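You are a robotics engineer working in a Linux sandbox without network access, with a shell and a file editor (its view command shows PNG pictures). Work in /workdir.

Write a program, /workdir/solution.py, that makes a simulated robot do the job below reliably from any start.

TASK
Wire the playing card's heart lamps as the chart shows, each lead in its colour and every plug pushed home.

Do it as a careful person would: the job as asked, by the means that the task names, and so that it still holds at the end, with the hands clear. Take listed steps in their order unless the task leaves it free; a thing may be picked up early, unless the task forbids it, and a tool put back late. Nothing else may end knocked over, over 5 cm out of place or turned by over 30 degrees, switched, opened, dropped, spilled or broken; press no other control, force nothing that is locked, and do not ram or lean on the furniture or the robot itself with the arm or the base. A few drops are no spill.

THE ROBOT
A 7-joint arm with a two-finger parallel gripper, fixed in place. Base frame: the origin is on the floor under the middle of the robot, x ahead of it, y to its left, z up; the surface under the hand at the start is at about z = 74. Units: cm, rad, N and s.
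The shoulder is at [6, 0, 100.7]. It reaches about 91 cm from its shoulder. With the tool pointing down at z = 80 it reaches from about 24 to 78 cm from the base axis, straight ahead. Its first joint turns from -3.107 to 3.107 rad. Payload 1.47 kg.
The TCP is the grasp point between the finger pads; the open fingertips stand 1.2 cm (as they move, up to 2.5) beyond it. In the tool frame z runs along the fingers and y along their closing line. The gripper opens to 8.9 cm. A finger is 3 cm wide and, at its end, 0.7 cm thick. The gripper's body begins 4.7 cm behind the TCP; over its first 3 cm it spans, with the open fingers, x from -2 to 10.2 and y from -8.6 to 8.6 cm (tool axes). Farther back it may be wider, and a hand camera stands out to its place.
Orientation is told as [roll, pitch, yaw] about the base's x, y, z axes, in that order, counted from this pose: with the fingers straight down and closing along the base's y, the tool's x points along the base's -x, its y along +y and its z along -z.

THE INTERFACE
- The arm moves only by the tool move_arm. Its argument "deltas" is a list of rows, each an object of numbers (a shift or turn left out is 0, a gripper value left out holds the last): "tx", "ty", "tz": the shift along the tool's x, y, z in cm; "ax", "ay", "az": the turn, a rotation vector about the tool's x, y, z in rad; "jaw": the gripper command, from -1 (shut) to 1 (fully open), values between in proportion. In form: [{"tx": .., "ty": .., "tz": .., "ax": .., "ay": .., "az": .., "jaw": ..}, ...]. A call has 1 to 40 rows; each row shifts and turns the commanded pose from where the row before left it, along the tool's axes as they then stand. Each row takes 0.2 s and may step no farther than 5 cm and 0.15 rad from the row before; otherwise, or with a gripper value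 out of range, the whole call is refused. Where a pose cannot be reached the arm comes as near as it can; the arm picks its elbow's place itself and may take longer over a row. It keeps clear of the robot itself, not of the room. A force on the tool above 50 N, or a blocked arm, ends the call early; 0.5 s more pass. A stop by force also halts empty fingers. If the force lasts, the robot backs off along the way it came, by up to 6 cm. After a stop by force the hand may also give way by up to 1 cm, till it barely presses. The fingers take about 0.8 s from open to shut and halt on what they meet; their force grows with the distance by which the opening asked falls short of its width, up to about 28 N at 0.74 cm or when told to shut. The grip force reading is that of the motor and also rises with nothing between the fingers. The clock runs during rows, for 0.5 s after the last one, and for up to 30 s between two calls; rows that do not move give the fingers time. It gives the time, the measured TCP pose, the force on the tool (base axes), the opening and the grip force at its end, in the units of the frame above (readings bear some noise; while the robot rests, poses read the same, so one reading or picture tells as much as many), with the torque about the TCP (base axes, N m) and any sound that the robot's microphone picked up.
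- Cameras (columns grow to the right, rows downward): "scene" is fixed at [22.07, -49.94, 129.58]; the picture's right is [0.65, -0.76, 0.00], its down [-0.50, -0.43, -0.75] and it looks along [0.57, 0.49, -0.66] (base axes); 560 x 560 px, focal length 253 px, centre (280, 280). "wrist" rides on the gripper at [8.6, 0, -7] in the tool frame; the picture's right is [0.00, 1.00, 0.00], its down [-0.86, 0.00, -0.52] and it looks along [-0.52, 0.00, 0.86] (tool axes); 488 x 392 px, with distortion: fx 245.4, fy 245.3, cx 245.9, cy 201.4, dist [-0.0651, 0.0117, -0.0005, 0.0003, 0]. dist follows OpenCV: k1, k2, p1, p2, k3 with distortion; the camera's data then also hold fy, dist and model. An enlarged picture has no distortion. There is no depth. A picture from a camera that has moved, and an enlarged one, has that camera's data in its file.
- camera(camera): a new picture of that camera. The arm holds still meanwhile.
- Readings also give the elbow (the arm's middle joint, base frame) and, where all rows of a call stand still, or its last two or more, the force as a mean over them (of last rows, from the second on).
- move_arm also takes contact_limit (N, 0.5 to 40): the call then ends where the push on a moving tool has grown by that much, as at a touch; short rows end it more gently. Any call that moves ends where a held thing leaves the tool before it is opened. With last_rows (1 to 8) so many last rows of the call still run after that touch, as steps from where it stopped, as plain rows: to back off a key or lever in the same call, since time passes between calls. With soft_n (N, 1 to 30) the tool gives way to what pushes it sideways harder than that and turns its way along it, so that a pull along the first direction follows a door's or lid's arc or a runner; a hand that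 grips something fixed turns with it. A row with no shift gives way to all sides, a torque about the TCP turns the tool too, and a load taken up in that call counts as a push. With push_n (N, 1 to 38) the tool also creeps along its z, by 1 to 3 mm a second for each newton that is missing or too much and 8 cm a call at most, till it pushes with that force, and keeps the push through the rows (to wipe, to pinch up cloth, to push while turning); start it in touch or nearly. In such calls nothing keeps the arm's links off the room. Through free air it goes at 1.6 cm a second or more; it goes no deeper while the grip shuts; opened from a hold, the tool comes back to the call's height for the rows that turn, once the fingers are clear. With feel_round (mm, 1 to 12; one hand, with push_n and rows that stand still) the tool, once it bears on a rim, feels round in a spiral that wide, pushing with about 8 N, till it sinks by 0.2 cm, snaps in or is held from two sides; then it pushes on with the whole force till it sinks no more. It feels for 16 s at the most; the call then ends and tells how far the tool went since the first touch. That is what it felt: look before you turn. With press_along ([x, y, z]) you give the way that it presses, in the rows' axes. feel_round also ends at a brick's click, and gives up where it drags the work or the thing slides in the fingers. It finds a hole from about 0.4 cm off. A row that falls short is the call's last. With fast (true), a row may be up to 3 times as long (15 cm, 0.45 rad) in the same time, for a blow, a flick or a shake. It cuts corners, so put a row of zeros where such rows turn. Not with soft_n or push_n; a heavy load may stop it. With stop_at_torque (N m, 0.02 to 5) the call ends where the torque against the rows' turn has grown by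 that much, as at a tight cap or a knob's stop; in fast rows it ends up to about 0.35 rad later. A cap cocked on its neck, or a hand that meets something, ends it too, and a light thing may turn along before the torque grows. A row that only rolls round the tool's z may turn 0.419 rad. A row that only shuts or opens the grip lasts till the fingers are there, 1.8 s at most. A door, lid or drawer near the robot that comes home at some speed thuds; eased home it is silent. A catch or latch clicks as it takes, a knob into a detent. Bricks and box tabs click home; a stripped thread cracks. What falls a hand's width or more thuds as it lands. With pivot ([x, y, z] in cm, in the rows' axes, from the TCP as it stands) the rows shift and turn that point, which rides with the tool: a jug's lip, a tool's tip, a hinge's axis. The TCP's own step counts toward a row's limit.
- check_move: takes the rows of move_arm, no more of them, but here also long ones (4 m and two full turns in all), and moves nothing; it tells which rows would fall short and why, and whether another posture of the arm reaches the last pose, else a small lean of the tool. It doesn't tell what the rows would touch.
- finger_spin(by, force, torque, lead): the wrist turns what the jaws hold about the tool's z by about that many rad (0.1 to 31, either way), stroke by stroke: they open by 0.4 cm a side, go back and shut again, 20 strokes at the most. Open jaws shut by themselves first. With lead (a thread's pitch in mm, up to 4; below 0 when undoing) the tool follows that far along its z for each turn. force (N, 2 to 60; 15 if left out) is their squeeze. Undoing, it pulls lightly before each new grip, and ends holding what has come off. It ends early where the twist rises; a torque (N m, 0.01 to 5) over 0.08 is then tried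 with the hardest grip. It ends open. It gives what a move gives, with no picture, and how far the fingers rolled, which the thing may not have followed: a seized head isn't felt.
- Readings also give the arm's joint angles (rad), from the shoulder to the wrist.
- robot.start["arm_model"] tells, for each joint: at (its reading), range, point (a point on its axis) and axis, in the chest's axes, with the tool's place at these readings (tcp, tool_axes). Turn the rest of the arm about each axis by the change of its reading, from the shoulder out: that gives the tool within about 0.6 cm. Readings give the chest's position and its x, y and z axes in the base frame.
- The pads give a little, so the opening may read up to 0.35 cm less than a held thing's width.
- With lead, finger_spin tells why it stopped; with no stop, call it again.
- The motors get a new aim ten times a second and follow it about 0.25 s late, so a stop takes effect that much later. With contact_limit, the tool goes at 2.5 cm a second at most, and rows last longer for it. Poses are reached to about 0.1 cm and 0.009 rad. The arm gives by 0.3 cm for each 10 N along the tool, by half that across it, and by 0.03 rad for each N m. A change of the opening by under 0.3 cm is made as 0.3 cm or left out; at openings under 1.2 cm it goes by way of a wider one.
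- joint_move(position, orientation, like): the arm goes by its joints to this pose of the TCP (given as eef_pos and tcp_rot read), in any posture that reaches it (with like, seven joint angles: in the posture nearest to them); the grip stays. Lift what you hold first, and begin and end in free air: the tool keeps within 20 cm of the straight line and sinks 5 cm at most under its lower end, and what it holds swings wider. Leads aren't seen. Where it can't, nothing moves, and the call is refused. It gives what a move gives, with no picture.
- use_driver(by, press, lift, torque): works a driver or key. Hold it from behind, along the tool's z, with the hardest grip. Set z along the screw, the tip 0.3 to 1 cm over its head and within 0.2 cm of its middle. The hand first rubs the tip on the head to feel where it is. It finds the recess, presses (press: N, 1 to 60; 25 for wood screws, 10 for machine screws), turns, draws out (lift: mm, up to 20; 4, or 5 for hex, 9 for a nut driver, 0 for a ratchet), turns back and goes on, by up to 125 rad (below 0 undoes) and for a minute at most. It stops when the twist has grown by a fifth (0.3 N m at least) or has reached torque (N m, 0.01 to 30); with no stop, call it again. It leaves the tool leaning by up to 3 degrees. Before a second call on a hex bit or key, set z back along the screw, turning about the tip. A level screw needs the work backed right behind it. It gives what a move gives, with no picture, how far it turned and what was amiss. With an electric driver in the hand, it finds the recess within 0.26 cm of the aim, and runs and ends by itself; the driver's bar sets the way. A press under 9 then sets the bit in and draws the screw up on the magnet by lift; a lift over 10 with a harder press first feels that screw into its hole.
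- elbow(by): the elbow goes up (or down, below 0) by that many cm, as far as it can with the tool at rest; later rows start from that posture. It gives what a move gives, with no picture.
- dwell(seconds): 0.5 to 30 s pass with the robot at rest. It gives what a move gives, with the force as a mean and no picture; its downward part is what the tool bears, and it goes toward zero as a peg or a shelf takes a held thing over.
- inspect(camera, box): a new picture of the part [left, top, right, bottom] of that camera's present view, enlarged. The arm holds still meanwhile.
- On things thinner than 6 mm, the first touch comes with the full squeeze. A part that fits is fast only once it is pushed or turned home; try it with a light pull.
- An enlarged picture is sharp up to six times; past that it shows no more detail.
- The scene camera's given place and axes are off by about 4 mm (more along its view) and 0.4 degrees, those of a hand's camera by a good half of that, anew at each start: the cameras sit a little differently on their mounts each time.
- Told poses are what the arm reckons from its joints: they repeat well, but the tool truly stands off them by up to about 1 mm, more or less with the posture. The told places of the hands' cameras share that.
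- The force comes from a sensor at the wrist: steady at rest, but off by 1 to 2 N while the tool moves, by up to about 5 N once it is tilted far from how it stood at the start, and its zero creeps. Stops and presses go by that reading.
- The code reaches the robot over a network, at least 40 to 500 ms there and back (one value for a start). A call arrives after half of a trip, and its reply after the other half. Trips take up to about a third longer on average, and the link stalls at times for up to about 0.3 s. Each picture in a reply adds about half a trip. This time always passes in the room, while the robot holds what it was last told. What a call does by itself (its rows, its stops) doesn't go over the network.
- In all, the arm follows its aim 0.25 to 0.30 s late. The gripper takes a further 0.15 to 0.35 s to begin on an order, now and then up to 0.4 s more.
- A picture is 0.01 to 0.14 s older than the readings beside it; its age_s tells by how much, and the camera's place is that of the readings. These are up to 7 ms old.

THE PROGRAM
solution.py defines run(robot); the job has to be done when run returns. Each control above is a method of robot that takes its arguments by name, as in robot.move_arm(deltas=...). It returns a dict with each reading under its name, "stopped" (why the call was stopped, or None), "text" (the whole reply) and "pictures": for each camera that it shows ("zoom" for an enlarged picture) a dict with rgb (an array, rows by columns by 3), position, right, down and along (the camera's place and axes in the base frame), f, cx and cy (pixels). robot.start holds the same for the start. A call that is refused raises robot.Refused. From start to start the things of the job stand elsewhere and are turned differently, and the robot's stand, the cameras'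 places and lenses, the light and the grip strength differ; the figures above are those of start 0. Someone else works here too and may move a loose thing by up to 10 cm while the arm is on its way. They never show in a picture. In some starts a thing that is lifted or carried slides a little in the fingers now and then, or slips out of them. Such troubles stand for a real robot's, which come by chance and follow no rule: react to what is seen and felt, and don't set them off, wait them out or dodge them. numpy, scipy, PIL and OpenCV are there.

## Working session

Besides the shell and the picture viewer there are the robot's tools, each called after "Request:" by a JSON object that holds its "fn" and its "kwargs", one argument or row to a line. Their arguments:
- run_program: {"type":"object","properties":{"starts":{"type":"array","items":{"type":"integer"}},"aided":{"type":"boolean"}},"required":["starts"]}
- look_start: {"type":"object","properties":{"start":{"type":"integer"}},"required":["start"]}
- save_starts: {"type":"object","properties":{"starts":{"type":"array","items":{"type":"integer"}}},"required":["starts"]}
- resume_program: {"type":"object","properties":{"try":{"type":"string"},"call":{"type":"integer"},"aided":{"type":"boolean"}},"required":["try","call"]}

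Start 0 reads:
clock: 0.0
eef_pos: [46.24, 26.77, 99.34]
tcp_rot: [0.0, -0.002, 0.0]
force: [0.0, 0.0, 0.0]
ft_torque: [0.0, 0.0, 0.0]
opening: 8.89
gripper_force: 0.2
joint angles: [0.426, 0.028, 0.164, 1.932, -0.005, 1.182, -2.55]
elbow: [11.1, 3.27, 129.79]
chest position: [-0.01, 0.01, 100.7]
chest axes: [[1.0, 0.0, 0.0], [0.0, 1.0, 0.0], [0.0, 0.0, 1.0]]
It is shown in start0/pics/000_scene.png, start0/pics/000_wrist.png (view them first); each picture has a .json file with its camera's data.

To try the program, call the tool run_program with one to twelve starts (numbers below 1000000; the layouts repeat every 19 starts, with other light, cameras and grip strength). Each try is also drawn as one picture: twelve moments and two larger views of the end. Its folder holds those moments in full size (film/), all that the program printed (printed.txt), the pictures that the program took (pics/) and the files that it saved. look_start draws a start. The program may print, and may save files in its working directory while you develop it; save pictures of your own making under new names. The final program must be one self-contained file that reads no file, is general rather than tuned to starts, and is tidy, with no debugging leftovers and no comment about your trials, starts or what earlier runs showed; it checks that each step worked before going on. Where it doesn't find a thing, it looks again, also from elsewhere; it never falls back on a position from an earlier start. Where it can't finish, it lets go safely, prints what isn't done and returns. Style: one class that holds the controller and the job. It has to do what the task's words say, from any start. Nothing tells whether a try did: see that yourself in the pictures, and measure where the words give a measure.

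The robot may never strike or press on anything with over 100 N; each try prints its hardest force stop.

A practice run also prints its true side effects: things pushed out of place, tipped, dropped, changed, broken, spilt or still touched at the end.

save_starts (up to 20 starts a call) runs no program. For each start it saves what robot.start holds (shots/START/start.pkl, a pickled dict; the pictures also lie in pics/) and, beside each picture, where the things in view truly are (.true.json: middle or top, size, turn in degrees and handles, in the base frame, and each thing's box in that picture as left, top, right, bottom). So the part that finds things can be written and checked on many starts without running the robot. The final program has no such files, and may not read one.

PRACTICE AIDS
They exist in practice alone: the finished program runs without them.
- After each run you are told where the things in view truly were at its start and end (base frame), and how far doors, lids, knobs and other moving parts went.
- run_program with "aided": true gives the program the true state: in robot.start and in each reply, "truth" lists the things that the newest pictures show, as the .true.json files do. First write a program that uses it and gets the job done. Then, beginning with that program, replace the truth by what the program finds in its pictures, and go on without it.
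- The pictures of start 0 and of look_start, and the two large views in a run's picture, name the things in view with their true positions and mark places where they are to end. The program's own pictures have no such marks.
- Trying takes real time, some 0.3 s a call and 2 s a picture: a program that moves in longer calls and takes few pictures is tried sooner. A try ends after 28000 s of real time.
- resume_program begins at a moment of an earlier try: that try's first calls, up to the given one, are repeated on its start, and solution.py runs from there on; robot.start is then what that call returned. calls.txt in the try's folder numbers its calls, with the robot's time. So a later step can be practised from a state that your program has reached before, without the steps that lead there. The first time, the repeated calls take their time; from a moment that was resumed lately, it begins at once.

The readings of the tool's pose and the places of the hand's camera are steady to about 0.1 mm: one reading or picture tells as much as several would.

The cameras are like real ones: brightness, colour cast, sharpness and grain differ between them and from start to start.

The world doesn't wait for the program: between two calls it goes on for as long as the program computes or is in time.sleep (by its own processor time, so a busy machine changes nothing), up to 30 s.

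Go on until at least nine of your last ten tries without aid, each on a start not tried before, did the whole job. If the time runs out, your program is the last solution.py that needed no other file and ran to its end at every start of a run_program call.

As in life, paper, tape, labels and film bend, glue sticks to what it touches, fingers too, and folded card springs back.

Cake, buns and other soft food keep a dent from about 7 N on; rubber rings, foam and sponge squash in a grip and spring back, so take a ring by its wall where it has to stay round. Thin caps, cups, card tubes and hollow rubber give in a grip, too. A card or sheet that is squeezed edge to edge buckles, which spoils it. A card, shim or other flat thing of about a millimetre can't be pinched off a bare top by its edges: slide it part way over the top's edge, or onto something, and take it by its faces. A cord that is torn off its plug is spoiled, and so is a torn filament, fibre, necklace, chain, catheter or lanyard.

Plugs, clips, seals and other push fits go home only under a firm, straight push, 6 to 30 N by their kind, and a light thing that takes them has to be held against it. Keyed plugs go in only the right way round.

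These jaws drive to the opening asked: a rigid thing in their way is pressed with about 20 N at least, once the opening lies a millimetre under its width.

```bash
cd /workdir; ls -laR . | head -50; cat start0/pics/*.json; nproc; free -g; python3 -c "import cv2, numpy, scipy; print(cv2.__version__, numpy.__version__, scipy.__version__)"; python3 --version
```

```text
.:
total 16
drwxr-xr-x  4 agent agent 4096 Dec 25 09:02 .
drwxr-xr-x 22 root  root  4096 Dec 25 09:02 ..
drwxr-xr-x  2 agent agent 4096 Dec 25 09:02 pics
drwxr-xr-x  3 agent agent 4096 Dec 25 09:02 start0

./pics:
total 8
drwxr-xr-x 2 agent agent 4096 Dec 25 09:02 .
drwxr-xr-x 4 agent agent 4096 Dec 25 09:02 ..

./start0:
total 12
drwxr-xr-x 3 agent agent 4096 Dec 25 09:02 .
drwxr-xr-x 4 agent agent 4096 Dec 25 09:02 ..
drwxr-xr-x 2 agent agent 4096 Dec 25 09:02 pics

./start0/pics:
total 732
drwxr-xr-x 2 agent agent   4096 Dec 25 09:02 .
drwxr-xr-x 3 agent agent   4096 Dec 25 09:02 ..
-rw-r--r-- 1 agent agent    196 Jan  1  1970 000_scene.json
-rw-r--r-- 1 agent agent 466181 Jan  1  1970 000_scene.png
-rw-r--r-- 1 agent agent    274 Jan  1  1970 000_wrist.json
-rw-r--r-- 1 agent agent 264086 Jan  1  1970 000_wrist.png
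{"position": [22.07, -49.94, 129.58], "right": [0.6499, -0.7601, 0.0], "down": [-0.4995, -0.427, -0.7538], "along": [0.5729, 0.4898, -0.6571], "f": 253.2, "cx": 280.0, "cy": 280.0, "age_s": 0.047}{"position": [37.71, 26.75, 106.33], "right": [0.0011, 1.0, -0.0015], "down": [0.8549, -0.0001, 0.5188], "along": [0.5188, -0.0018, -0.8549], "f": 245.4, "cx": 245.9, "cy": 201.4, "fy": 245.3, "dist": [-0.0651, 0.0117, -0.0005, 0.0003, 0], "model": "radial", "age_s": 0.031}2
               total        used        free      shared  buff/cache   available
Mem:               3           0           3           0           0           3
Swap:              0           0           0
4.12.0 2.3.5 1.16.1
Python 3.13.15
```

View /workdir/start0/pics/000_scene.png

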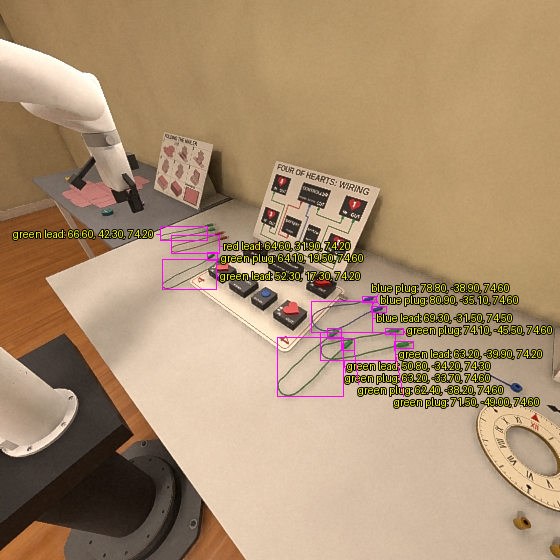

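View /workdir/start0/pics/000_wrist.png

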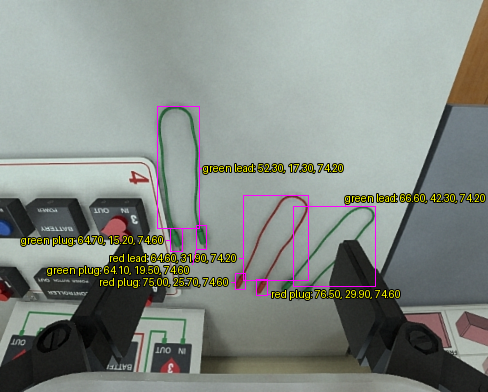

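Request:
{"fn": "save_starts", "kwargs": {
  "starts": [0,1,2,3,4,5,6,7,8,9,10,11,12,13,14,15,16,17,18]
}}

```text
shots/0: start.pkl, pics/000_scene.true.json, pics/000_wrist.true.json
shots/1: start.pkl, pics/000_scene.true.json, pics/000_wrist.true.json
shots/2: start.pkl, pics/000_scene.true.json, pics/000_wrist.true.json
shots/3: start.pkl, pics/000_scene.true.json, pics/000_wrist.true.json
shots/4: start.pkl, pics/000_scene.true.json, pics/000_wrist.true.json
shots/5: start.pkl, pics/000_scene.true.json, pics/000_wrist.true.json
shots/6: start.pkl, pics/000_scene.true.json, pics/000_wrist.true.json
shots/7: start.pkl, pics/000_scene.true.json, pics/000_wrist.true.json
shots/8: start.pkl, pics/000_scene.true.json, pics/000_wrist.true.json
shots/9: start.pkl, pics/000_scene.true.json, pics/000_wrist.true.json
shots/10: start.pkl, pics/000_scene.true.json, pics/000_wrist.true.json
shots/11: start.pkl, pics/000_scene.true.json, pics/000_wrist.true.json
shots/12: start.pkl, pics/000_scene.true.json, pics/000_wrist.true.json
shots/13: start.pkl, pics/000_scene.true.json, pics/000_wrist.true.json
shots/14: start.pkl, pics/000_scene.true.json, pics/000_wrist.true.json
shots/15: start.pkl, pics/000_scene.true.json, pics/000_wrist.true.json
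shots/16: start.pkl, pics/000_scene.true.json, pics/000_wrist.true.json
shots/17: start.pkl, pics/000_scene.true.json, pics/000_wrist.true.json
shots/18: start.pkl, pics/000_scene.true.json, pics/000_wrist.true.json
```

```bash
cd /workdir; ls -la shots/0 shots/0/pics; cat shots/0/pics/000_scene.true.json; echo; cat shots/0/pics/000_wrist.true.json; python3 -c "
import pickle
s=pickle.load(open('shots/0/start.pkl','rb'))
for k,v in s.items():
    if k=='pictures':
        for c,p in v.items():
            print(c,{a:(b if a!='rgb' else b.shape) for a,b in p.items()})
    else: print(k,repr(v))
"
```

```text
shots/0:
total 1496
drwxr-xr-x  3 agent agent    4096 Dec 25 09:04 .
drwxr-xr-x 21 agent agent    4096 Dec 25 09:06 ..
drwxr-xr-x  2 agent agent    4096 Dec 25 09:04 pics
-rw-r--r--  1 agent agent 1517462 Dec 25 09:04 start.pkl

shots/0/pics:
total 752
drwxr-xr-x 2 agent agent   4096 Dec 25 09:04 .
drwxr-xr-x 3 agent agent   4096 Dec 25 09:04 ..
-rw-r--r-- 1 agent agent    196 Jan  1  1970 000_scene.json
-rw-r--r-- 1 agent agent 472956 Jan  1  1970 000_scene.png
-rw-r--r-- 1 agent agent   2725 Jan  1  1970 000_scene.true.json
-rw-r--r-- 1 agent agent    274 Jan  1  1970 000_wrist.json
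-rw-r--r-- 1 agent agent 267500 Jan  1  1970 000_wrist.png
-rw-r--r-- 1 agent agent   2551 Jan  1  1970 000_wrist.true.json
{"time_s": 0.0, "things": [{"name": "red lead", "centre": [64.6, 31.9, 74.2], "corners": [[56.4, 33.3, 74.2], [73.0, 26.4, 74.6], [74.6, 30.6, 74.6], [57.8, 36.3, 74.2]], "top_z": 74.6, "box": [171, 235, 219, 253]}, {"name": "red plug", "centre": [76.5, 29.9, 74.6], "size": [1.2, 1.2, 4.6], "yaw": -110.0, "tilt": 90, "foot_top_z": [74.0, 75.2]}, {"name": "red plug", "centre": [75.0, 25.7, 74.6], "size": [1.2, 1.2, 4.6], "yaw": -110.0, "tilt": 90, "foot_top_z": [74.0, 75.2]}, {"name": "blue lead", "centre": [69.3, -31.5, 74.5], "corners": [[61.6, -30.2, 74.5], [76.8, -37.8, 74.6], [78.9, -34.0, 74.6], [63.9, -26.1, 74.9]], "top_z": 74.9, "box": [311, 301, 372, 332]}, {"name": "blue plug", "centre": [80.9, -35.1, 74.6], "size": [1.2, 1.2, 5.0], "yaw": -119.0, "tilt": 90, "foot_top_z": [74.0, 75.2], "box": [362, 296, 376, 302]}, {"name": "blue plug", "centre": [78.8, -38.9, 74.6], "size": [1.2, 1.2, 5.0], "yaw": -119.0, "tilt": 90, "foot_top_z": [74.0, 75.2], "box": [371, 306, 386, 312]}, {"name": "green lead", "centre": [50.8, -34.2, 74.3], "corners": [[42.5, -34.8, 74.2], [60.2, -37.8, 74.7], [60.9, -33.2, 74.6], [42.8, -31.5, 74.2]], "top_z": 74.7, "box": [277, 337, 343, 396]}, {"name": "green plug", "centre": [63.2, -33.7, 74.6], "size": [1.2, 1.2, 5.0], "yaw": -102.0, "tilt": 90, "foot_top_z": [74.0, 75.2], "box": [327, 328, 341, 338]}, {"name": "green plug", "centre": [62.4, -38.2, 74.6], "size": [1.2, 1.2, 5.0], "yaw": -98.0, "tilt": 87, "foot_top_z": [73.9, 75.3], "box": [341, 338, 354, 350]}, {"name": "green lead", "centre": [63.2, -39.9, 74.2], "corners": [[55.6, -35.8, 74.2], [69.6, -47.6, 74.6], [72.3, -44.1, 74.6], [57.5, -33.5, 74.2]], "top_z":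 74.6, "box": [320, 332, 395, 360]}, {"name": "green plug", "centre": [74.1, -45.5, 74.6], "size": [1.2, 1.2, 5.0], "yaw": -127.0, "tilt": 90, "foot_top_z": [74.0, 75.2], "box": [385, 328, 403, 334]}, {"name": "green plug", "centre": [71.5, -49.0, 74.6], "size": [1.2, 1.2, 5.0], "yaw": -127.0, "tilt": 90, "foot_top_z": [74.0, 75.2], "box": [394, 341, 413, 348]}, {"name": "green lead", "centre": [52.3, 17.3, 74.2], "corners": [[43.7, 16.6, 74.2], [62.4, 14.9, 74.6], [61.8, 19.2, 74.6], [44.1, 19.6, 74.2]], "top_z": 74.6, "box": [162, 259, 216, 289]}, {"name": "green plug", "centre": [64.1, 19.5, 74.6], "size": [1.2, 1.2, 5.0], "yaw": -82.0, "tilt": 90, "foot_top_z": [74.0, 75.2], "box": [207, 252, 217, 260]}, {"name": "green plug", "centre": [64.7, 15.2, 74.6], "size": [1.2, 1.2, 5.0], "yaw": -82.0, "tilt": 90, "foot_top_z": [74.0, 75.2]}, {"name": "green lead", "centre": [66.6, 42.3, 74.2], "corners": [[58.4, 45.0, 74.2], [74.3, 35.9, 74.6], [76.3, 39.8, 74.6], [59.8, 47.6, 74.2]], "top_z": 74.6, "box": [160, 226, 207, 240]}]}
{"time_s": 0.0, "things": [{"name": "red lead", "centre": [64.6, 31.9, 74.2], "corners": [[56.4, 33.3, 74.2], [73.0, 26.4, 74.6], [74.6, 30.6, 74.6], [57.8, 36.3, 74.2]], "top_z": 74.6, "box": [243, 195, 308, 280]}, {"name": "red plug", "centre": [76.5, 29.9, 74.6], "size": [1.2, 1.2, 4.6], "yaw": -110.0, "tilt": 90, "foot_top_z": [74.0, 75.2], "box": [256, 279, 267, 295]}, {"name": "red plug", "centre": [75.0, 25.7, 74.6], "size": [1.2, 1.2, 4.6], "yaw": -110.0, "tilt": 90, "foot_top_z": [74.0, 75.2], "box": [235, 273, 245, 289]}, {"name": "blue lead", "centre": [69.3, -31.5, 74.5], "corners": [[61.6, -30.2, 74.5], [76.8, -37.8, 74.6], [78.9, -34.0, 74.6], [63.9, -26.1, 74.9]], "top_z": 74.9}, {"name": "blue plug", "centre": [80.9, -35.1, 74.6], "size":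 [1.2, 1.2, 5.0], "yaw": -119.0, "tilt": 90, "foot_top_z": [74.0, 75.2]}, {"name": "blue plug", "centre": [78.8, -38.9, 74.6], "size": [1.2, 1.2, 5.0], "yaw": -119.0, "tilt": 90, "foot_top_z": [74.0, 75.2]}, {"name": "green lead", "centre": [50.8, -34.2, 74.3], "corners": [[42.5, -34.8, 74.2], [60.2, -37.8, 74.7], [60.9, -33.2, 74.6], [42.8, -31.5, 74.2]], "top_z": 74.7}, {"name": "green plug", "centre": [63.2, -33.7, 74.6], "size": [1.2, 1.2, 5.0], "yaw": -102.0, "tilt": 90, "foot_top_z": [74.0, 75.2]}, {"name": "green plug", "centre": [62.4, -38.2, 74.6], "size": [1.2, 1.2, 5.0], "yaw": -98.0, "tilt": 87, "foot_top_z": [73.9, 75.3]}, {"name": "green lead", "centre": [63.2, -39.9, 74.2], "corners": [[55.6, -35.8, 74.2], [69.6, -47.6, 74.6], [72.3, -44.1, 74.6], [57.5, -33.5, 74.2]], "top_z": 74.6}, {"name": "green plug", "centre": [74.1, -45.5, 74.6], "size": [1.2, 1.2, 5.0], "yaw": -127.0, "tilt": 90, "foot_top_z": [74.0, 75.2]}, {"name": "green plug", "centre": [71.5, -49.0, 74.6], "size": [1.2, 1.2, 5.0], "yaw": -127.0, "tilt": 90, "foot_top_z": [74.0, 75.2]}, {"name": "green lead", "centre": [52.3, 17.3, 74.2], "corners": [[43.7, 16.6, 74.2], [62.4, 14.9, 74.6], [61.8, 19.2, 74.6], [44.1, 19.6, 74.2]], "top_z": 74.6, "box": [157, 106, 199, 228]}, {"name": "green plug", "centre": [64.1, 19.5, 74.6], "size": [1.2, 1.2, 5.0], "yaw": -82.0, "tilt": 90, "foot_top_z": [74.0, 75.2], "box": [196, 225, 206, 249]}, {"name": "green plug", "centre": [64.7, 15.2, 74.6], "size": [1.2, 1.2, 5.0], "yaw": -82.0, "tilt": 90, "foot_top_z": [74.0, 75.2], "box": [170, 228, 182, 251]}, {"name": "green lead", "centre": [66.6, 42.3, 74.2], "corners": [[58.4, 45.0, 74.2], [74.3, 35.9, 74.6], [76.3, 39.8, 74.6], [59.8, 47.6, 74.2]], "top_z": 74.6, "box": [293, 206, 375, 286]}]}stopped None
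text 'clock: 0.0\neef_pos: [46.24, 26.77, 99.34]\ntcp_rot: [0.0, -0.002, 0.0]\nforce: [0.0, 0.0, 0.0]\nft_torque: [0.0, 0.0, 0.0]\nopening: 8.89\ngripper_force: 0.2\njoint angles: [0.426, 0.028, 0.164, 1.932, -0.005, 1.182, -2.55]\nelbow: [11.1, 3.27, 129.79]\nchest position: [-0.01, 0.01, 100.7]\nchest axes: [[1.0, 0.0, 0.0], [0.0, 1.0, 0.0], [0.0, 0.0, 1.0]]'
clock 0.0
eef_pos [46.24, 26.77, 99.34]
tcp_rot [0.0, -0.002, 0.0]
force [0.0, 0.0, 0.0]
ft_torque [0.0, 0.0, 0.0]
opening 8.89
gripper_force 0.2
joint angles [0.426, 0.028, 0.164, 1.932, -0.005, 1.182, -2.55]
elbow [11.1, 3.27, 129.79]
chest position [-0.01, 0.01, 100.7]
chest axes [[1.0, 0.0, 0.0], [0.0, 1.0, 0.0], [0.0, 0.0, 1.0]]
scene {'position': array([ 22.07, -49.94, 129.58]), 'right': array([ 0.6499, -0.7601,  0.    ]), 'down': array([-0.4995, -0.427 , -0.7538]), 'along': array([ 0.5729,  0.4898, -0.6571]), 'f': 253.2, 'cx': 280.0, 'cy': 280.0, 'age_s': 0.047, 'rgb': (560, 560, 3)}
wrist {'position': array([ 37.71,  26.75, 106.33]), 'right': array([ 0.0011,  1.    , -0.0015]), 'down': array([ 8.549e-01, -1.000e-04,  5.188e-01]), 'along': array([ 0.5188, -0.0018, -0.8549]), 'f': 245.4, 'cx': 245.9, 'cy': 201.4, 'fy': 245.3, 'dist': array([-0.0651,  0.0117, -0.0005,  0.0003,  0.    ]), 'model': 'radial', 'age_s': 0.031, 'rgb': (392, 488, 3)}
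arm_model {'at': [0.42551, 0.02862, 0.16406, 1.93173, -0.00611, 1.18089, -2.5494], 'range': [[-3.05433, 3.05433], [-2.02458, 2.05949], [-3.05433, 3.05433], [-0.05236, 3.15905], [-3.05433, 3.05433], [-1.65806, 3.10669], [-3.05433, 3.05433]], 'point': [[6.0, 0.0, 0.0], [6.0, 0.0, 0.0], [6.76, 0.35, 29.29], [11.13, 3.26, 29.14], [39.9, 22.54, 23.31], [39.9, 22.54, 23.31], [46.21, 26.78, 13.62]], 'axis': [[0.0, 0.0, 1.0], [-0.4127, 0.9108, 0.0], [0.0261, 0.0118, 0.9996], [-0.5559, 0.8312, 0.0047], [0.7681, 0.5158, -0.3795], [-0.5579, 0.8299, -0.0009], [0.0011, -0.0004, -1.0]], 'slides': [False, False, False, False, False, False, False], 'tcp': [46.23, 26.77, -1.36], 'tool_axes': [[-1.0, 0.0004, -0.0011], [0.0004, 1.0, -0.0004], [0.0011, -0.0004, -1.0]]}
```

```bash
cd /workdir; mkdir -p tmp; python3 -c "
from PIL import Image
ims=[Image.open(f'shots/{i}/pics/000_scene.png').convert('RGB') for i in range(19)]
for k in range(0,19,6):
    W=Image.new('RGB',(560*3,560*2))
    for j,im in enumerate(ims[k:k+6]): W.paste(im,((j%3)*560,(j//3)*560))
    W.save(f'tmp/scenes{k}.png')
ims=[Image.open(f'shots/{i}/pics/000_wrist.png').convert('RGB') for i in range(19)]
W=Image.new('RGB',(488*4,392*5))
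for j,im in enumerate(ims): W.paste(im,((j%4)*488,(j//4)*392))
W.save('tmp/wrists.png')
"
python3 -c "
import pickle,json
for i in range(19):
    s=pickle.load(open(f'shots/{i}/start.pkl','rb'))
    print(i,s['eef_pos'],s['tcp_rot'],s['chest position'],s['pictures']['scene']['position'],s['pictures']['scene']['along'],s['pictures']['scene']['f'],s['pictures']['wrist']['f'],s['pictures']['wrist']['rgb'].shape)
    t=json.load(open(f'shots/{i}/pics/000_scene.true.json'))['things']+json.load(open(f'shots/{i}/pics/000_wrist.true.json'))['things']
    seen=set()
    for x in t:
        k=(x['name'],tuple(x['centre']))
        if k in seen: continue
        seen.add(k)
        print('    ',x['name'],x['centre'],x.get('size'),x.get('yaw'),x.get('tilt'))
"
```

```text
0 [46.24, 26.77, 99.34] [0.0, -0.002, 0.0] [-0.01, 0.01, 100.7] [ 22.07 -49.94 129.58] [ 0.5729  0.4898 -0.6571] 253.2 245.4 (392, 488, 3)
     red lead [64.6, 31.9, 74.2] None None None
     red plug [76.5, 29.9, 74.6] [1.2, 1.2, 4.6] -110.0 90
     red plug [75.0, 25.7, 74.6] [1.2, 1.2, 4.6] -110.0 90
     blue lead [69.3, -31.5, 74.5] None None None
     blue plug [80.9, -35.1, 74.6] [1.2, 1.2, 5.0] -119.0 90
     blue plug [78.8, -38.9, 74.6] [1.2, 1.2, 5.0] -119.0 90
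     green lead [50.8, -34.2, 74.3] None None None
     green plug [63.2, -33.7, 74.6] [1.2, 1.2, 5.0] -102.0 90
     green plug [62.4, -38.2, 74.6] [1.2, 1.2, 5.0] -98.0 87
     green lead [63.2, -39.9, 74.2] None None None
     green plug [74.1, -45.5, 74.6] [1.2, 1.2, 5.0] -127.0 90
     green plug [71.5, -49.0, 74.6] [1.2, 1.2, 5.0] -127.0 90
     green lead [52.3, 17.3, 74.2] None None None
     green plug [64.1, 19.5, 74.6] [1.2, 1.2, 5.0] -82.0 90
     green plug [64.7, 15.2, 74.6] [1.2, 1.2, 5.0] -82.0 90
     green lead [66.6, 42.3, 74.2] None None None
1 [43.67, -15.35, 101.96] [0.0, 0.0, -0.002] [0.01, 0.0, 100.69] [  5.05  64.92 145.59] [ 0.4375 -0.6539 -0.6173] 284.9 245.4 (392, 488, 3)
     red lead [46.4, 28.2, 74.2] None None None
     red plug [58.3, 30.0, 74.6] [1.2, 1.2, 4.6] -92.0 90
     red plug [58.2, 25.6, 74.6] [1.2, 1.2, 4.6] -92.0 91
     blue lead [70.3, -28.2, 74.2] None None None
     blue plug [82.0, -23.9, 74.6] [1.2, 1.2, 5.0] -91.0 90
     blue plug [81.9, -28.2, 74.6] [1.2, 1.2, 5.0] -91.0 90
     green lead [52.6, -38.5, 74.2] None None None
     green plug [63.9, -33.6, 74.6] [1.2, 1.2, 5.0] -77.0 90
     green plug [64.9, -37.9, 74.6] [1.2, 1.2, 5.0] -77.0 90
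     green lead [61.6, -56.1, 74.2] None None None
     green plug [70.9, -48.8, 74.6] [1.2, 1.2, 5.0] -53.0 90
     green plug [73.5, -52.3, 74.6] [1.2, 1.2, 5.0] -53.0 90
     green lead [54.2, 24.7, 74.3] None None None
     green plug [65.4, 24.6, 74.6] [1.2, 1.2, 5.0] -84.0 90
     green plug [65.9, 20.2, 74.6] [1.2, 1.2, 5.0] -84.0 90
     green lead [69.1, 25.0, 74.3] None None None
2 [45.29, -9.51, 100.62] [0.0, 0.0, 0.001] [-0.01, 0.01, 100.72] [  5.07  49.92 129.6 ] [ 0.5526 -0.632  -0.5433] 228.8 245.4 (392, 488, 3)
     red lead [56.4, 42.5, 74.2] None None None
     red plug [68.3, 40.5, 74.6] [1.2, 1.2, 4.6] -110.0 90
     red plug [66.8, 36.3, 74.6] [1.2, 1.2, 4.6] -110.0 90
     blue lead [54.4, -24.2, 74.2] None None None
     blue plug [66.1, -20.5, 74.6] [1.2, 1.2, 5.0] -83.0 90
     blue plug [66.7, -24.9, 74.6] [1.2, 1.2, 5.0] -83.0 90
     green lead [70.2, -42.5, 74.2] None None None
     green lead [60.0, -31.7, 74.2] None None None
     green lead [51.1, 31.1, 74.2] None None None
     green plug [63.4, 31.1, 74.6] [1.2, 1.2, 5.0] -100.0 90
     green plug [62.6, 26.8, 74.6] [1.2, 1.2, 5.0] -100.0 90
     green lead [71.6, 30.1, 74.2] None None None
     green plug [80.8, 38.0, 74.6] [1.2, 1.2, 5.0] -59.0 90
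     green plug [83.0, 34.2, 74.6] [1.2, 1.2, 5.0] -59.0 90
3 [41.64, -20.2, 107.14] [0.0, 0.0, 0.0] [0.0, 0.01, 100.69] [  5.08  64.94 145.58] [ 0.633  -0.4887 -0.6005] 279.7 245.4 (392, 488, 3)
     red lead [66.8, 24.6, 74.2] None None None
     red plug [78.0, 25.1, 74.6] [1.2, 1.2, 4.6] -83.0 90
     red plug [78.6, 20.8, 74.6] [1.2, 1.2, 4.6] -83.0 90
     blue lead [70.8, -35.4, 74.2] None None None
     blue plug [82.9, -32.9, 74.6] [1.2, 1.2, 5.0] -89.0 90
     blue plug [83.0, -37.3, 74.6] [1.2, 1.2, 5.0] -89.0 90
     green lead [52.3, -37.1, 74.2] None None None
     green plug [63.6, -41.8, 74.6] [1.2, 1.2, 5.0] -123.0 90
     green plug [61.2, -45.5, 74.6] [1.2, 1.2, 5.0] -123.0 90
     green lead [61.5, -54.5, 74.2] None None None
     green plug [73.8, -53.6, 74.6] [1.2, 1.2, 5.0] -75.0 90
     green lead [47.7, 19.7, 74.2] None None None
     green plug [59.3, 23.5, 74.6] [1.2, 1.2, 5.0] -82.0 90
     green plug [60.0, 19.2, 74.6] [1.2, 1.2, 5.0] -82.0 90
     green lead [55.5, 44.3, 74.2] None None None
     green plug [67.8, 43.5, 74.6] [1.2, 1.2, 5.0] -104.0 90
4 [27.14, 37.8, 100.58] [-0.002, 0.0, 0.0] [0.01, -0.0, 100.71] [ 39.99  49.94 129.56] [-0.0728 -0.5036 -0.8608] 211.1 245.4 (392, 488, 3)
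     red lead [45.2, 36.9, 74.2] None None None
     red plug [56.8, 40.3, 74.6] [1.2, 1.2, 4.6] -84.0 90
     red plug [57.3, 35.9, 74.6] [1.2, 1.2, 4.6] -84.0 90
     blue lead [54.6, -20.4, 74.2] None None None
     blue plug [67.2, -19.9, 74.6] [1.2, 1.2, 5.0] -110.0 90
     green lead [69.5, -28.1, 74.3] None None None
     green plug [81.7, -27.1, 74.6] [1.2, 1.2, 5.0] -93.0 90
     green plug [81.5, -31.4, 74.6] [1.2, 1.2, 5.0] -95.0 90
     green lead [62.8, -31.3, 74.3] None None None
     green lead [60.7, 27.7, 74.2] None None None
     green plug [71.1, 33.2, 74.6] [1.2, 1.2, 5.0] -62.0 90
     green plug [73.2, 29.3, 74.6] [1.2, 1.2, 5.0] -62.0 90
     green lead [52.7, 45.9, 74.2] None None None
     green plug [64.8, 47.7, 74.6] [1.2, 1.2, 5.0] -92.0 90
     green plug [64.7, 43.3, 74.6] [1.2, 1.2, 5.0] -92.0 90
5 [46.07, 26.87, 100.14] [0.0, 0.0, 0.0] [0.01, 0.01, 100.7] [ 22.04 -49.94 145.56] [ 0.2798  0.5118 -0.8122] 213.6 245.4 (392, 488, 3)
     red lead [60.0, 26.0, 74.2] None None None
     red plug [71.3, 30.1, 74.6] [1.2, 1.2, 4.6] -80.0 90
     red plug [72.1, 25.8, 74.6] [1.2, 1.2, 4.6] -80.0 90
     blue lead [52.6, -39.7, 74.2] None None None
     blue plug [64.0, -35.0, 74.6] [1.2, 1.2, 5.0] -58.0 90
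     green lead [65.7, -41.0, 74.3] None None None
     green plug [77.1, -39.7, 74.6] [1.2, 1.2, 5.0] -66.0 90
     green lead [59.1, -47.3, 74.3] None None None
     green plug [70.8, -46.2, 74.6] [1.2, 1.2, 5.0] -100.0 88
     green plug [71.3, -51.1, 74.6] [1.2, 1.2, 5.0] -97.0 90
     green lead [56.6, 16.3, 74.2] None None None
     green plug [67.5, 20.1, 74.6] [1.2, 1.2, 5.0] -67.0 90
     green plug [69.2, 16.0, 74.6] [1.2, 1.2, 5.0] -67.0 90
     green lead [52.9, 35.6, 74.2] None None None
     green plug [65.0, 37.4, 74.6] [1.2, 1.2, 5.0] -92.0 90
     green plug [64.9, 33.0, 74.6] [1.2, 1.2, 5.0] -92.0 90
6 [40.57, 3.88, 103.48] [0.0, 0.0, 0.0] [-0.0, -0.0, 100.7] [  5.06  64.92 129.59] [ 0.4625 -0.6646 -0.5868] 246.3 245.4 (392, 488, 3)
     red lead [68.9, 35.8, 74.2] None None None
     red plug [80.0, 40.6, 74.6] [1.2, 1.2, 4.6] -77.0 90
     red plug [80.9, 36.3, 74.6] [1.2, 1.2, 4.6] -77.0 90
     blue lead [72.2, -30.7, 74.2] None None None
     green lead [67.0, -40.4, 74.2] None None None
     green plug [77.1, -33.9, 74.6] [1.2, 1.2, 5.0] -68.0 90
     green plug [78.8, -37.9, 74.6] [1.2, 1.2, 5.0] -68.0 90
     green lead [48.0, -35.2, 74.2] None None None
     green plug [59.9, -38.2, 74.6] [1.2, 1.2, 5.0] -115.0 90
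     green plug [58.1, -42.2, 74.6] [1.2, 1.2, 5.0] -115.0 90
     green lead [60.4, 35.2, 74.3] None None None
     green lead [50.9, 54.3, 74.2] None None None
     green plug [61.8, 48.6, 74.6] [1.2, 1.2, 5.0] -128.0 90
     green plug [59.2, 45.1, 74.6] [1.2, 1.2, 5.0] -128.0 90
7 [35.23, 37.19, 104.42] [0.0, 0.0, 0.004] [-0.01, 0.01, 100.72] [ 22.03 -64.93 145.57] [ 0.2399  0.5898 -0.7711] 220.8 245.4 (392, 488, 3)
     red lead [50.2, 25.6, 74.4] None None None
     red plug [60.8, 29.7, 74.6] [1.2, 1.2, 4.6] -70.0 90
     red plug [62.4, 25.5, 74.6] [1.2, 1.2, 4.6] -70.0 90
     blue lead [56.5, -22.4, 74.2] None None None
     blue plug [68.9, -21.0, 74.6] [1.2, 1.2, 5.0] -101.0 90
     green lead [66.3, -35.4, 74.2] None None None
     green lead [62.2, -51.6, 74.2] None None None
     green plug [71.9, -44.0, 74.6] [1.2, 1.2, 5.0] -62.0 90
     green plug [73.9, -47.8, 74.6] [1.2, 1.2, 5.0] -62.0 90
     green lead [61.1, 34.3, 74.2] None None None
     green plug [73.4, 35.5, 74.6] [1.2, 1.2, 5.0] -95.0 90
     green plug [73.0, 31.1, 74.6] [1.2, 1.2, 5.0] -95.0 90
     green lead [59.2, 53.4, 74.2] None None None
     green plug [70.6, 48.7, 74.6] [1.2, 1.2, 5.0] -122.0 90
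     green plug [68.3, 45.0, 74.6] [1.2, 1.2, 5.0] -122.0 90
8 [45.89, -6.22, 99.12] [-0.002, 0.0, 0.002] [0.01, 0.01, 100.7] [ 40.03  49.95 145.55] [ 0.2308 -0.4538 -0.8607] 289.2 245.4 (392, 488, 3)
     red lead [70.1, 33.8, 74.2] None None None
     red plug [78.1, 42.9, 74.6] [1.2, 1.2, 4.6] -52.0 90
     red plug [80.8, 39.4, 74.6] [1.2, 1.2, 4.6] -52.0 90
     blue lead [52.2, -22.6, 74.2] None None None
     blue plug [64.0, -19.2, 74.6] [1.2, 1.2, 5.0] -84.0 90
     blue plug [64.4, -23.6, 74.6] [1.2, 1.2, 5.0] -84.0 90
     green lead [69.4, -28.7, 74.2] None None None
     green plug [81.8, -27.5, 74.6] [1.2, 1.2, 5.0] -102.0 90
     green lead [70.2, -36.4, 74.2] None None None
     green plug [81.5, -41.2, 74.6] [1.2, 1.2, 5.0] -103.0 90
     green lead [55.0, 26.5, 74.3] None None None
     green plug [65.6, 31.0, 74.6] [1.2, 1.2, 5.0] -63.0 89
     green plug [67.6, 27.1, 74.6] [1.2, 1.2, 5.0] -63.0 90
     green lead [49.1, 42.1, 74.2] None None None
     green plug [58.7, 49.7, 74.6] [1.2, 1.2, 5.0] -62.0 90
     green plug [60.8, 45.8, 74.6] [1.2, 1.2, 5.0] -62.0 90
9 [36.5, 37.53, 102.66] [0.0, -0.002, 0.004] [0.0, 0.0, 100.72] [ 22.06 -49.94 129.58] [ 0.4853  0.5176 -0.7047] 244.6 245.4 (392, 488, 3)
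     red lead [53.3, 28.1, 74.3] None None None
     red plug [65.4, 31.4, 74.6] [1.2, 1.2, 4.6] -84.0 90
     red plug [64.5, 28.0, 74.6] [1.2, 1.2, 4.6] -76.0 88
     blue lead [61.0, -30.9, 74.2] None None None
     blue plug [73.6, -31.6, 74.6] [1.2, 1.2, 5.0] -116.0 90
     blue plug [71.6, -35.5, 74.6] [1.2, 1.2, 5.0] -117.0 90
     green lead [60.0, -39.6, 74.3] None None None
     green plug [73.0, -41.0, 74.6] [1.2, 1.2, 5.0] -102.0 90
     green plug [70.5, -42.7, 74.6] [1.2, 1.2, 5.0] -94.0 90
     green lead [63.3, -46.1, 74.3] None None None
     green plug [74.4, -50.5, 74.6] [1.2, 1.2, 5.0] -123.0 90
     green plug [72.7, -54.5, 74.6] [1.2, 1.2, 5.0] -123.0 90
     green lead [61.5, 22.6, 74.3] None None None
     green plug [73.6, 21.3, 74.6] [1.2, 1.2, 5.0] -104.0 90
     green lead [64.9, 42.2, 74.2] None None None
     green plug [77.2, 42.2, 74.6] [1.2, 1.2, 5.0] -100.0 90
10 [43.37, -31.17, 102.84] [0.0, -0.002, 0.001] [0.02, 0.01, 100.69] [  5.05  64.93 145.58] [ 0.4214 -0.5792 -0.6978] 271.1 245.4 (392, 488, 3)
     red lead [71.9, 29.3, 74.3] None None None
     red plug [83.7, 27.7, 74.6] [1.2, 1.2, 4.6] -103.0 90
     red plug [82.5, 23.6, 74.6] [1.2, 1.2, 4.6] -108.0 90
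     blue lead [57.2, -31.7, 74.2] None None None
     blue plug [69.6, -30.4, 74.6] [1.2, 1.2, 5.0] -102.0 90
     blue plug [68.7, -34.7, 74.6] [1.2, 1.2, 5.0] -102.0 90
     green lead [71.6, -37.5, 74.2] None None None
     green plug [81.8, -30.4, 74.6] [1.2, 1.2, 5.0] -68.0 90
     green plug [83.4, -34.5, 74.6] [1.2, 1.2, 5.0] -68.0 90
     green lead [63.0, -53.2, 74.2] None None None
     green plug [73.2, -46.3, 74.6] [1.2, 1.2, 5.0] -66.0 90
     green lead [49.2, 16.2, 74.2] None None None
     green plug [60.3, 20.4, 74.6] [1.2, 1.2, 5.0] -72.0 90
     green plug [61.7, 16.2, 74.6] [1.2, 1.2, 5.0] -72.0 90
     green lead [68.8, 36.9, 74.4] None None None
     green plug [80.2, 42.1, 74.6] [1.2, 1.2, 5.0] -77.0 90
11 [29.22, -24.16, 100.07] [-0.002, -0.002, 0.002] [-0.01, -0.01, 100.7] [  5.06  64.94 145.57] [ 0.4568 -0.5    -0.7357] 230.2 245.4 (392, 488, 3)
     red lead [49.2, 33.7, 74.2] None None None
     red plug [59.6, 27.6, 74.6] [1.2, 1.2, 4.6] -110.0 90
     blue lead [56.8, -31.5, 74.4] None None None
     blue plug [68.8, -30.9, 74.6] [1.2, 1.2, 5.0] -102.0 88
     blue plug [68.7, -35.7, 74.6] [1.2, 1.2, 5.0] -97.0 88
     green lead [67.3, -34.7, 74.2] None None None
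     green plug [79.2, -38.0, 74.6] [1.2, 1.2, 5.0] -115.0 90
     green plug [77.3, -42.0, 74.6] [1.2, 1.2, 5.0] -115.0 90
     green lead [61.3, -47.8, 74.2] None None None
     green lead [66.5, 22.7, 74.3] None None None
     green lead [67.4, 26.8, 74.2] None None None
     green plug [76.3, 35.3, 74.6] [1.2, 1.2, 5.0] -57.0 90
     green plug [78.8, 31.6, 74.6] [1.2, 1.2, 5.0] -57.0 90
12 [42.59, 4.14, 107.25] [0.0, 0.0, 0.0] [-0.0, -0.0, 100.71] [  5.08  49.92 129.6 ] [ 0.6347 -0.5944 -0.4939] 268.5 245.4 (392, 488, 3)
     red lead [61.9, 24.7, 74.2] None None None
     red plug [73.8, 26.0, 74.6] [1.2, 1.2, 4.6] -94.0 90
     red plug [73.5, 21.6, 74.6] [1.2, 1.2, 4.6] -94.0 90
     blue lead [49.3, -38.3, 74.3] None None None
     blue plug [61.7, -37.9, 74.6] [1.2, 1.2, 5.0] -99.0 90
     blue plug [60.9, -42.3, 74.6] [1.2, 1.2, 5.0] -97.0 87
     green lead [64.0, -42.7, 74.2] None None None
     green plug [75.7, -39.0, 74.6] [1.2, 1.2, 5.0] -83.0 90
     green plug [76.3, -43.4, 74.6] [1.2, 1.2, 5.0] -83.0 90
     green lead [60.4, -50.5, 74.2] None None None
     green plug [72.6, -48.7, 74.6] [1.2, 1.2, 5.0] -92.0 90
     green plug [72.5, -53.1, 74.6] [1.2, 1.2, 5.0] -92.0 90
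     green lead [48.2, 11.2, 74.2] None None None
     green plug [59.8, 15.3, 74.6] [1.2, 1.2, 5.0] -81.0 90
     green plug [60.5, 10.9, 74.6] [1.2, 1.2, 5.0] -81.0 90
     green lead [61.4, 33.0, 74.2] None None None
13 [46.81, -15.53, 106.1] [-0.002, 0.0, 0.0] [0.0, -0.02, 100.69] [  5.08  64.92 145.61] [ 0.6234 -0.6353 -0.4558] 263.8 245.4 (392, 488, 3)
     red lead [53.8, 27.2, 74.3] None None None
     red plug [65.4, 31.1, 74.6] [1.2, 1.2, 4.6] -79.0 90
     red plug [65.4, 27.8, 74.6] [1.2, 1.2, 4.6] -83.0 89
     blue lead [71.5, -32.2, 74.2] None None None
     blue plug [84.0, -31.5, 74.6] [1.2, 1.2, 5.0] -106.0 90
     blue plug [82.9, -35.7, 74.6] [1.2, 1.2, 5.0] -106.0 90
     green lead [53.2, -45.3, 74.2] None None None
     green plug [64.6, -40.7, 74.6] [1.2, 1.2, 5.0] -78.0 90
     green plug [65.5, -45.0, 74.6] [1.2, 1.2, 5.0] -78.0 90
     green lead [50.8, -53.3, 74.2] None None None
     green plug [62.4, -49.2, 74.6] [1.2, 1.2, 5.0] -81.0 90
     green plug [63.1, -53.5, 74.6] [1.2, 1.2, 5.0] -81.0 90
     green lead [61.2, 23.8, 74.2] None None None
     green plug [73.3, 25.6, 74.6] [1.2, 1.2, 5.0] -89.0 90
     green plug [73.2, 21.3, 74.6] [1.2, 1.2, 5.0] -91.0 90
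     green lead [71.5, 32.8, 74.2] None None None
14 [37.93, -9.89, 108.34] [0.0, 0.0, 0.002] [0.02, 0.03, 100.7] [  5.07  64.96 145.57] [ 0.5926 -0.3272 -0.7361] 217.3 245.4 (392, 488, 3)
     red lead [69.2, 38.0, 74.2] None None None
     red plug [81.3, 37.8, 74.6] [1.2, 1.2, 4.6] -101.0 90
     red plug [80.4, 33.7, 74.6] [1.2, 1.2, 4.6] -108.0 90
     blue lead [57.4, -26.9, 74.2] None None None
     blue plug [69.7, -26.4, 74.6] [1.2, 1.2, 5.0] -98.0 90
     blue plug [69.1, -30.8, 74.6] [1.2, 1.2, 5.0] -98.0 90
     green lead [69.9, -35.9, 74.2] None None None
     green lead [49.5, -37.4, 74.2] None None None
     green plug [60.3, -43.3, 74.6] [1.2, 1.2, 5.0] -129.0 90
     green plug [57.6, -46.7, 74.6] [1.2, 1.2, 5.0] -129.0 90
     green lead [68.2, 34.0, 74.3] None None None
     green plug [79.2, 28.5, 74.6] [1.2, 1.2, 5.0] -128.0 90
     green plug [76.5, 25.1, 74.6] [1.2, 1.2, 5.0] -127.0 90
     green lead [61.8, 39.0, 74.4] None None None
     green plug [72.5, 45.3, 74.6] [1.2, 1.2, 5.0] -70.0 90
     green plug [73.9, 41.1, 74.6] [1.2, 1.2, 5.0] -71.0 88
15 [37.44, 11.55, 108.17] [0.0, 0.0, 0.001] [-0.0, 0.01, 100.7] [  5.05 -64.93 145.57] [ 0.373   0.6151 -0.6946] 262.5 245.4 (392, 488, 3)
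     red lead [50.0, 32.0, 74.2] None None None
     red plug [62.0, 31.4, 74.6] [1.2, 1.2, 4.6] -102.0 89
     red plug [61.0, 27.1, 74.6] [1.2, 1.2, 4.6] -103.0 90
     blue lead [69.0, -44.5, 74.2] None None None
     blue plug [77.9, -36.0, 74.6] [1.2, 1.2, 5.0] -57.0 90
     blue plug [80.3, -39.7, 74.6] [1.2, 1.2, 5.0] -57.0 90
     green lead [56.7, -32.8, 74.2] None None None
     green plug [68.8, -30.2, 74.6] [1.2, 1.2, 5.0] -88.0 90
     green plug [68.9, -34.6, 74.6] [1.2, 1.2, 5.0] -88.0 90
     green lead [48.3, -55.9, 74.2] None None None
     green plug [59.4, -50.5, 74.6] [1.2, 1.2, 5.0] -74.0 90
     green plug [60.6, -54.7, 74.6] [1.2, 1.2, 5.0] -74.0 90
     green lead [67.4, 29.7, 74.2] None None None
     green plug [79.2, 26.1, 74.6] [1.2, 1.2, 5.0] -117.0 90
     green plug [77.1, 22.1, 74.6] [1.2, 1.2, 5.0] -117.0 90
     green lead [70.1, 40.4, 74.2] None None None
16 [47.86, -3.9, 108.28] [-0.002, 0.0, 0.0] [-0.0, -0.0, 100.7] [ 22.08  49.94 129.6 ] [ 0.664  -0.4993 -0.5567] 208.7 245.4 (392, 488, 3)
     red lead [49.1, 30.1, 74.2] None None None
     red plug [60.9, 32.6, 74.6] [1.2, 1.2, 4.6] -88.0 90
     red plug [61.1, 28.2, 74.6] [1.2, 1.2, 4.6] -88.0 90
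     blue lead [70.0, -41.7, 74.2] None None None
     blue plug [80.0, -34.6, 74.6] [1.2, 1.2, 5.0] -65.0 90
     blue plug [81.9, -38.6, 74.6] [1.2, 1.2, 5.0] -65.0 90
     green lead [51.5, -38.5, 74.2] None None None
     green plug [63.1, -34.4, 74.6] [1.2, 1.2, 5.0] -81.0 90
     green plug [63.9, -38.7, 74.6] [1.2, 1.2, 5.0] -81.0 90
     green lead [54.5, -57.7, 74.2] None None None
     green plug [65.1, -51.5, 74.6] [1.2, 1.2, 5.0] -70.0 90
     green plug [66.6, -55.7, 74.6] [1.2, 1.2, 5.0] -70.0 90
     green lead [53.1, 20.7, 74.2] None None None
     green plug [65.3, 19.0, 74.6] [1.2, 1.2, 5.0] -108.0 90
     green plug [63.9, 14.9, 74.6] [1.2, 1.2, 5.0] -107.0 90
     green lead [63.6, 45.3, 74.2] None None None
17 [37.49, -1.53, 109.91] [0.0, 0.0, 0.0] [-0.0, -0.0, 100.7] [ 40.04  49.92 129.58] [ 0.3394 -0.6127 -0.7137] 216.0 245.4 (392, 488, 3)
     red lead [59.9, 26.4, 74.2] None None None
     red plug [70.5, 30.1, 74.6] [1.2, 1.2, 4.6] -91.0 90
     red plug [72.6, 26.1, 74.6] [1.2, 1.2, 4.6] -86.0 90
     blue lead [51.2, -29.4, 74.2] None None None
     blue plug [63.8, -30.1, 74.6] [1.2, 1.2, 5.0] -122.0 90
     blue plug [61.5, -33.8, 74.6] [1.2, 1.2, 5.0] -122.0 90
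     green lead [67.1, -32.0, 74.5] None None None
     green lead [51.0, -49.1, 74.2] None None None
     green plug [63.3, -50.1, 74.6] [1.2, 1.2, 5.0] -105.0 90
     green plug [62.2, -54.4, 74.6] [1.2, 1.2, 5.0] -105.0 90
     green lead [59.4, 21.4, 74.3] None None None
     green plug [71.6, 18.7, 74.6] [1.2, 1.2, 5.0] -107.0 90
     green plug [70.1, 16.3, 74.6] [1.2, 1.2, 5.0] -108.0 90
     green lead [71.3, 38.2, 74.2] None None None
     green plug [82.9, 34.1, 74.6] [1.2, 1.2, 5.0] -120.0 90
     green plug [80.7, 30.3, 74.6] [1.2, 1.2, 5.0] -120.0 90
18 [44.94, 22.09, 101.33] [0.0, -0.002, 0.0] [-0.01, 0.0, 100.7] [  5.07  49.95 145.57] [ 0.5345 -0.37   -0.7599] 235.9 245.4 (392, 488, 3)
     red lead [51.7, 35.0, 74.5] None None None
     red plug [62.1, 41.3, 74.6] [1.2, 1.2, 4.6] -68.0 90
     red plug [63.4, 37.4, 74.6] [1.2, 1.2, 4.6] -68.0 88
     blue lead [48.6, -24.2, 74.2] None None None
     blue plug [60.1, -19.8, 74.6] [1.2, 1.2, 5.0] -79.0 90
     blue plug [60.9, -24.1, 74.6] [1.2, 1.2, 5.0] -79.0 90
     green lead [67.4, -36.8, 74.2] None None None
     green plug [77.9, -31.1, 74.6] [1.2, 1.2, 5.0] -64.0 90
     green plug [79.8, -35.0, 74.6] [1.2, 1.2, 5.0] -64.0 90
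     green lead [54.7, -50.9, 74.2] None None None
     green lead [53.8, 32.9, 74.3] None None None
     green plug [66.2, 32.1, 74.6] [1.2, 1.2, 5.0] -105.0 90
     green plug [64.9, 28.0, 74.6] [1.2, 1.2, 5.0] -103.0 90
     green lead [72.3, 37.9, 74.2] None None None
     green plug [82.0, 36.5, 74.6] [1.2, 1.2, 5.0] -75.0 90
     green plug [83.1, 32.2, 74.6] [1.2, 1.2, 5.0] -75.0 90
```

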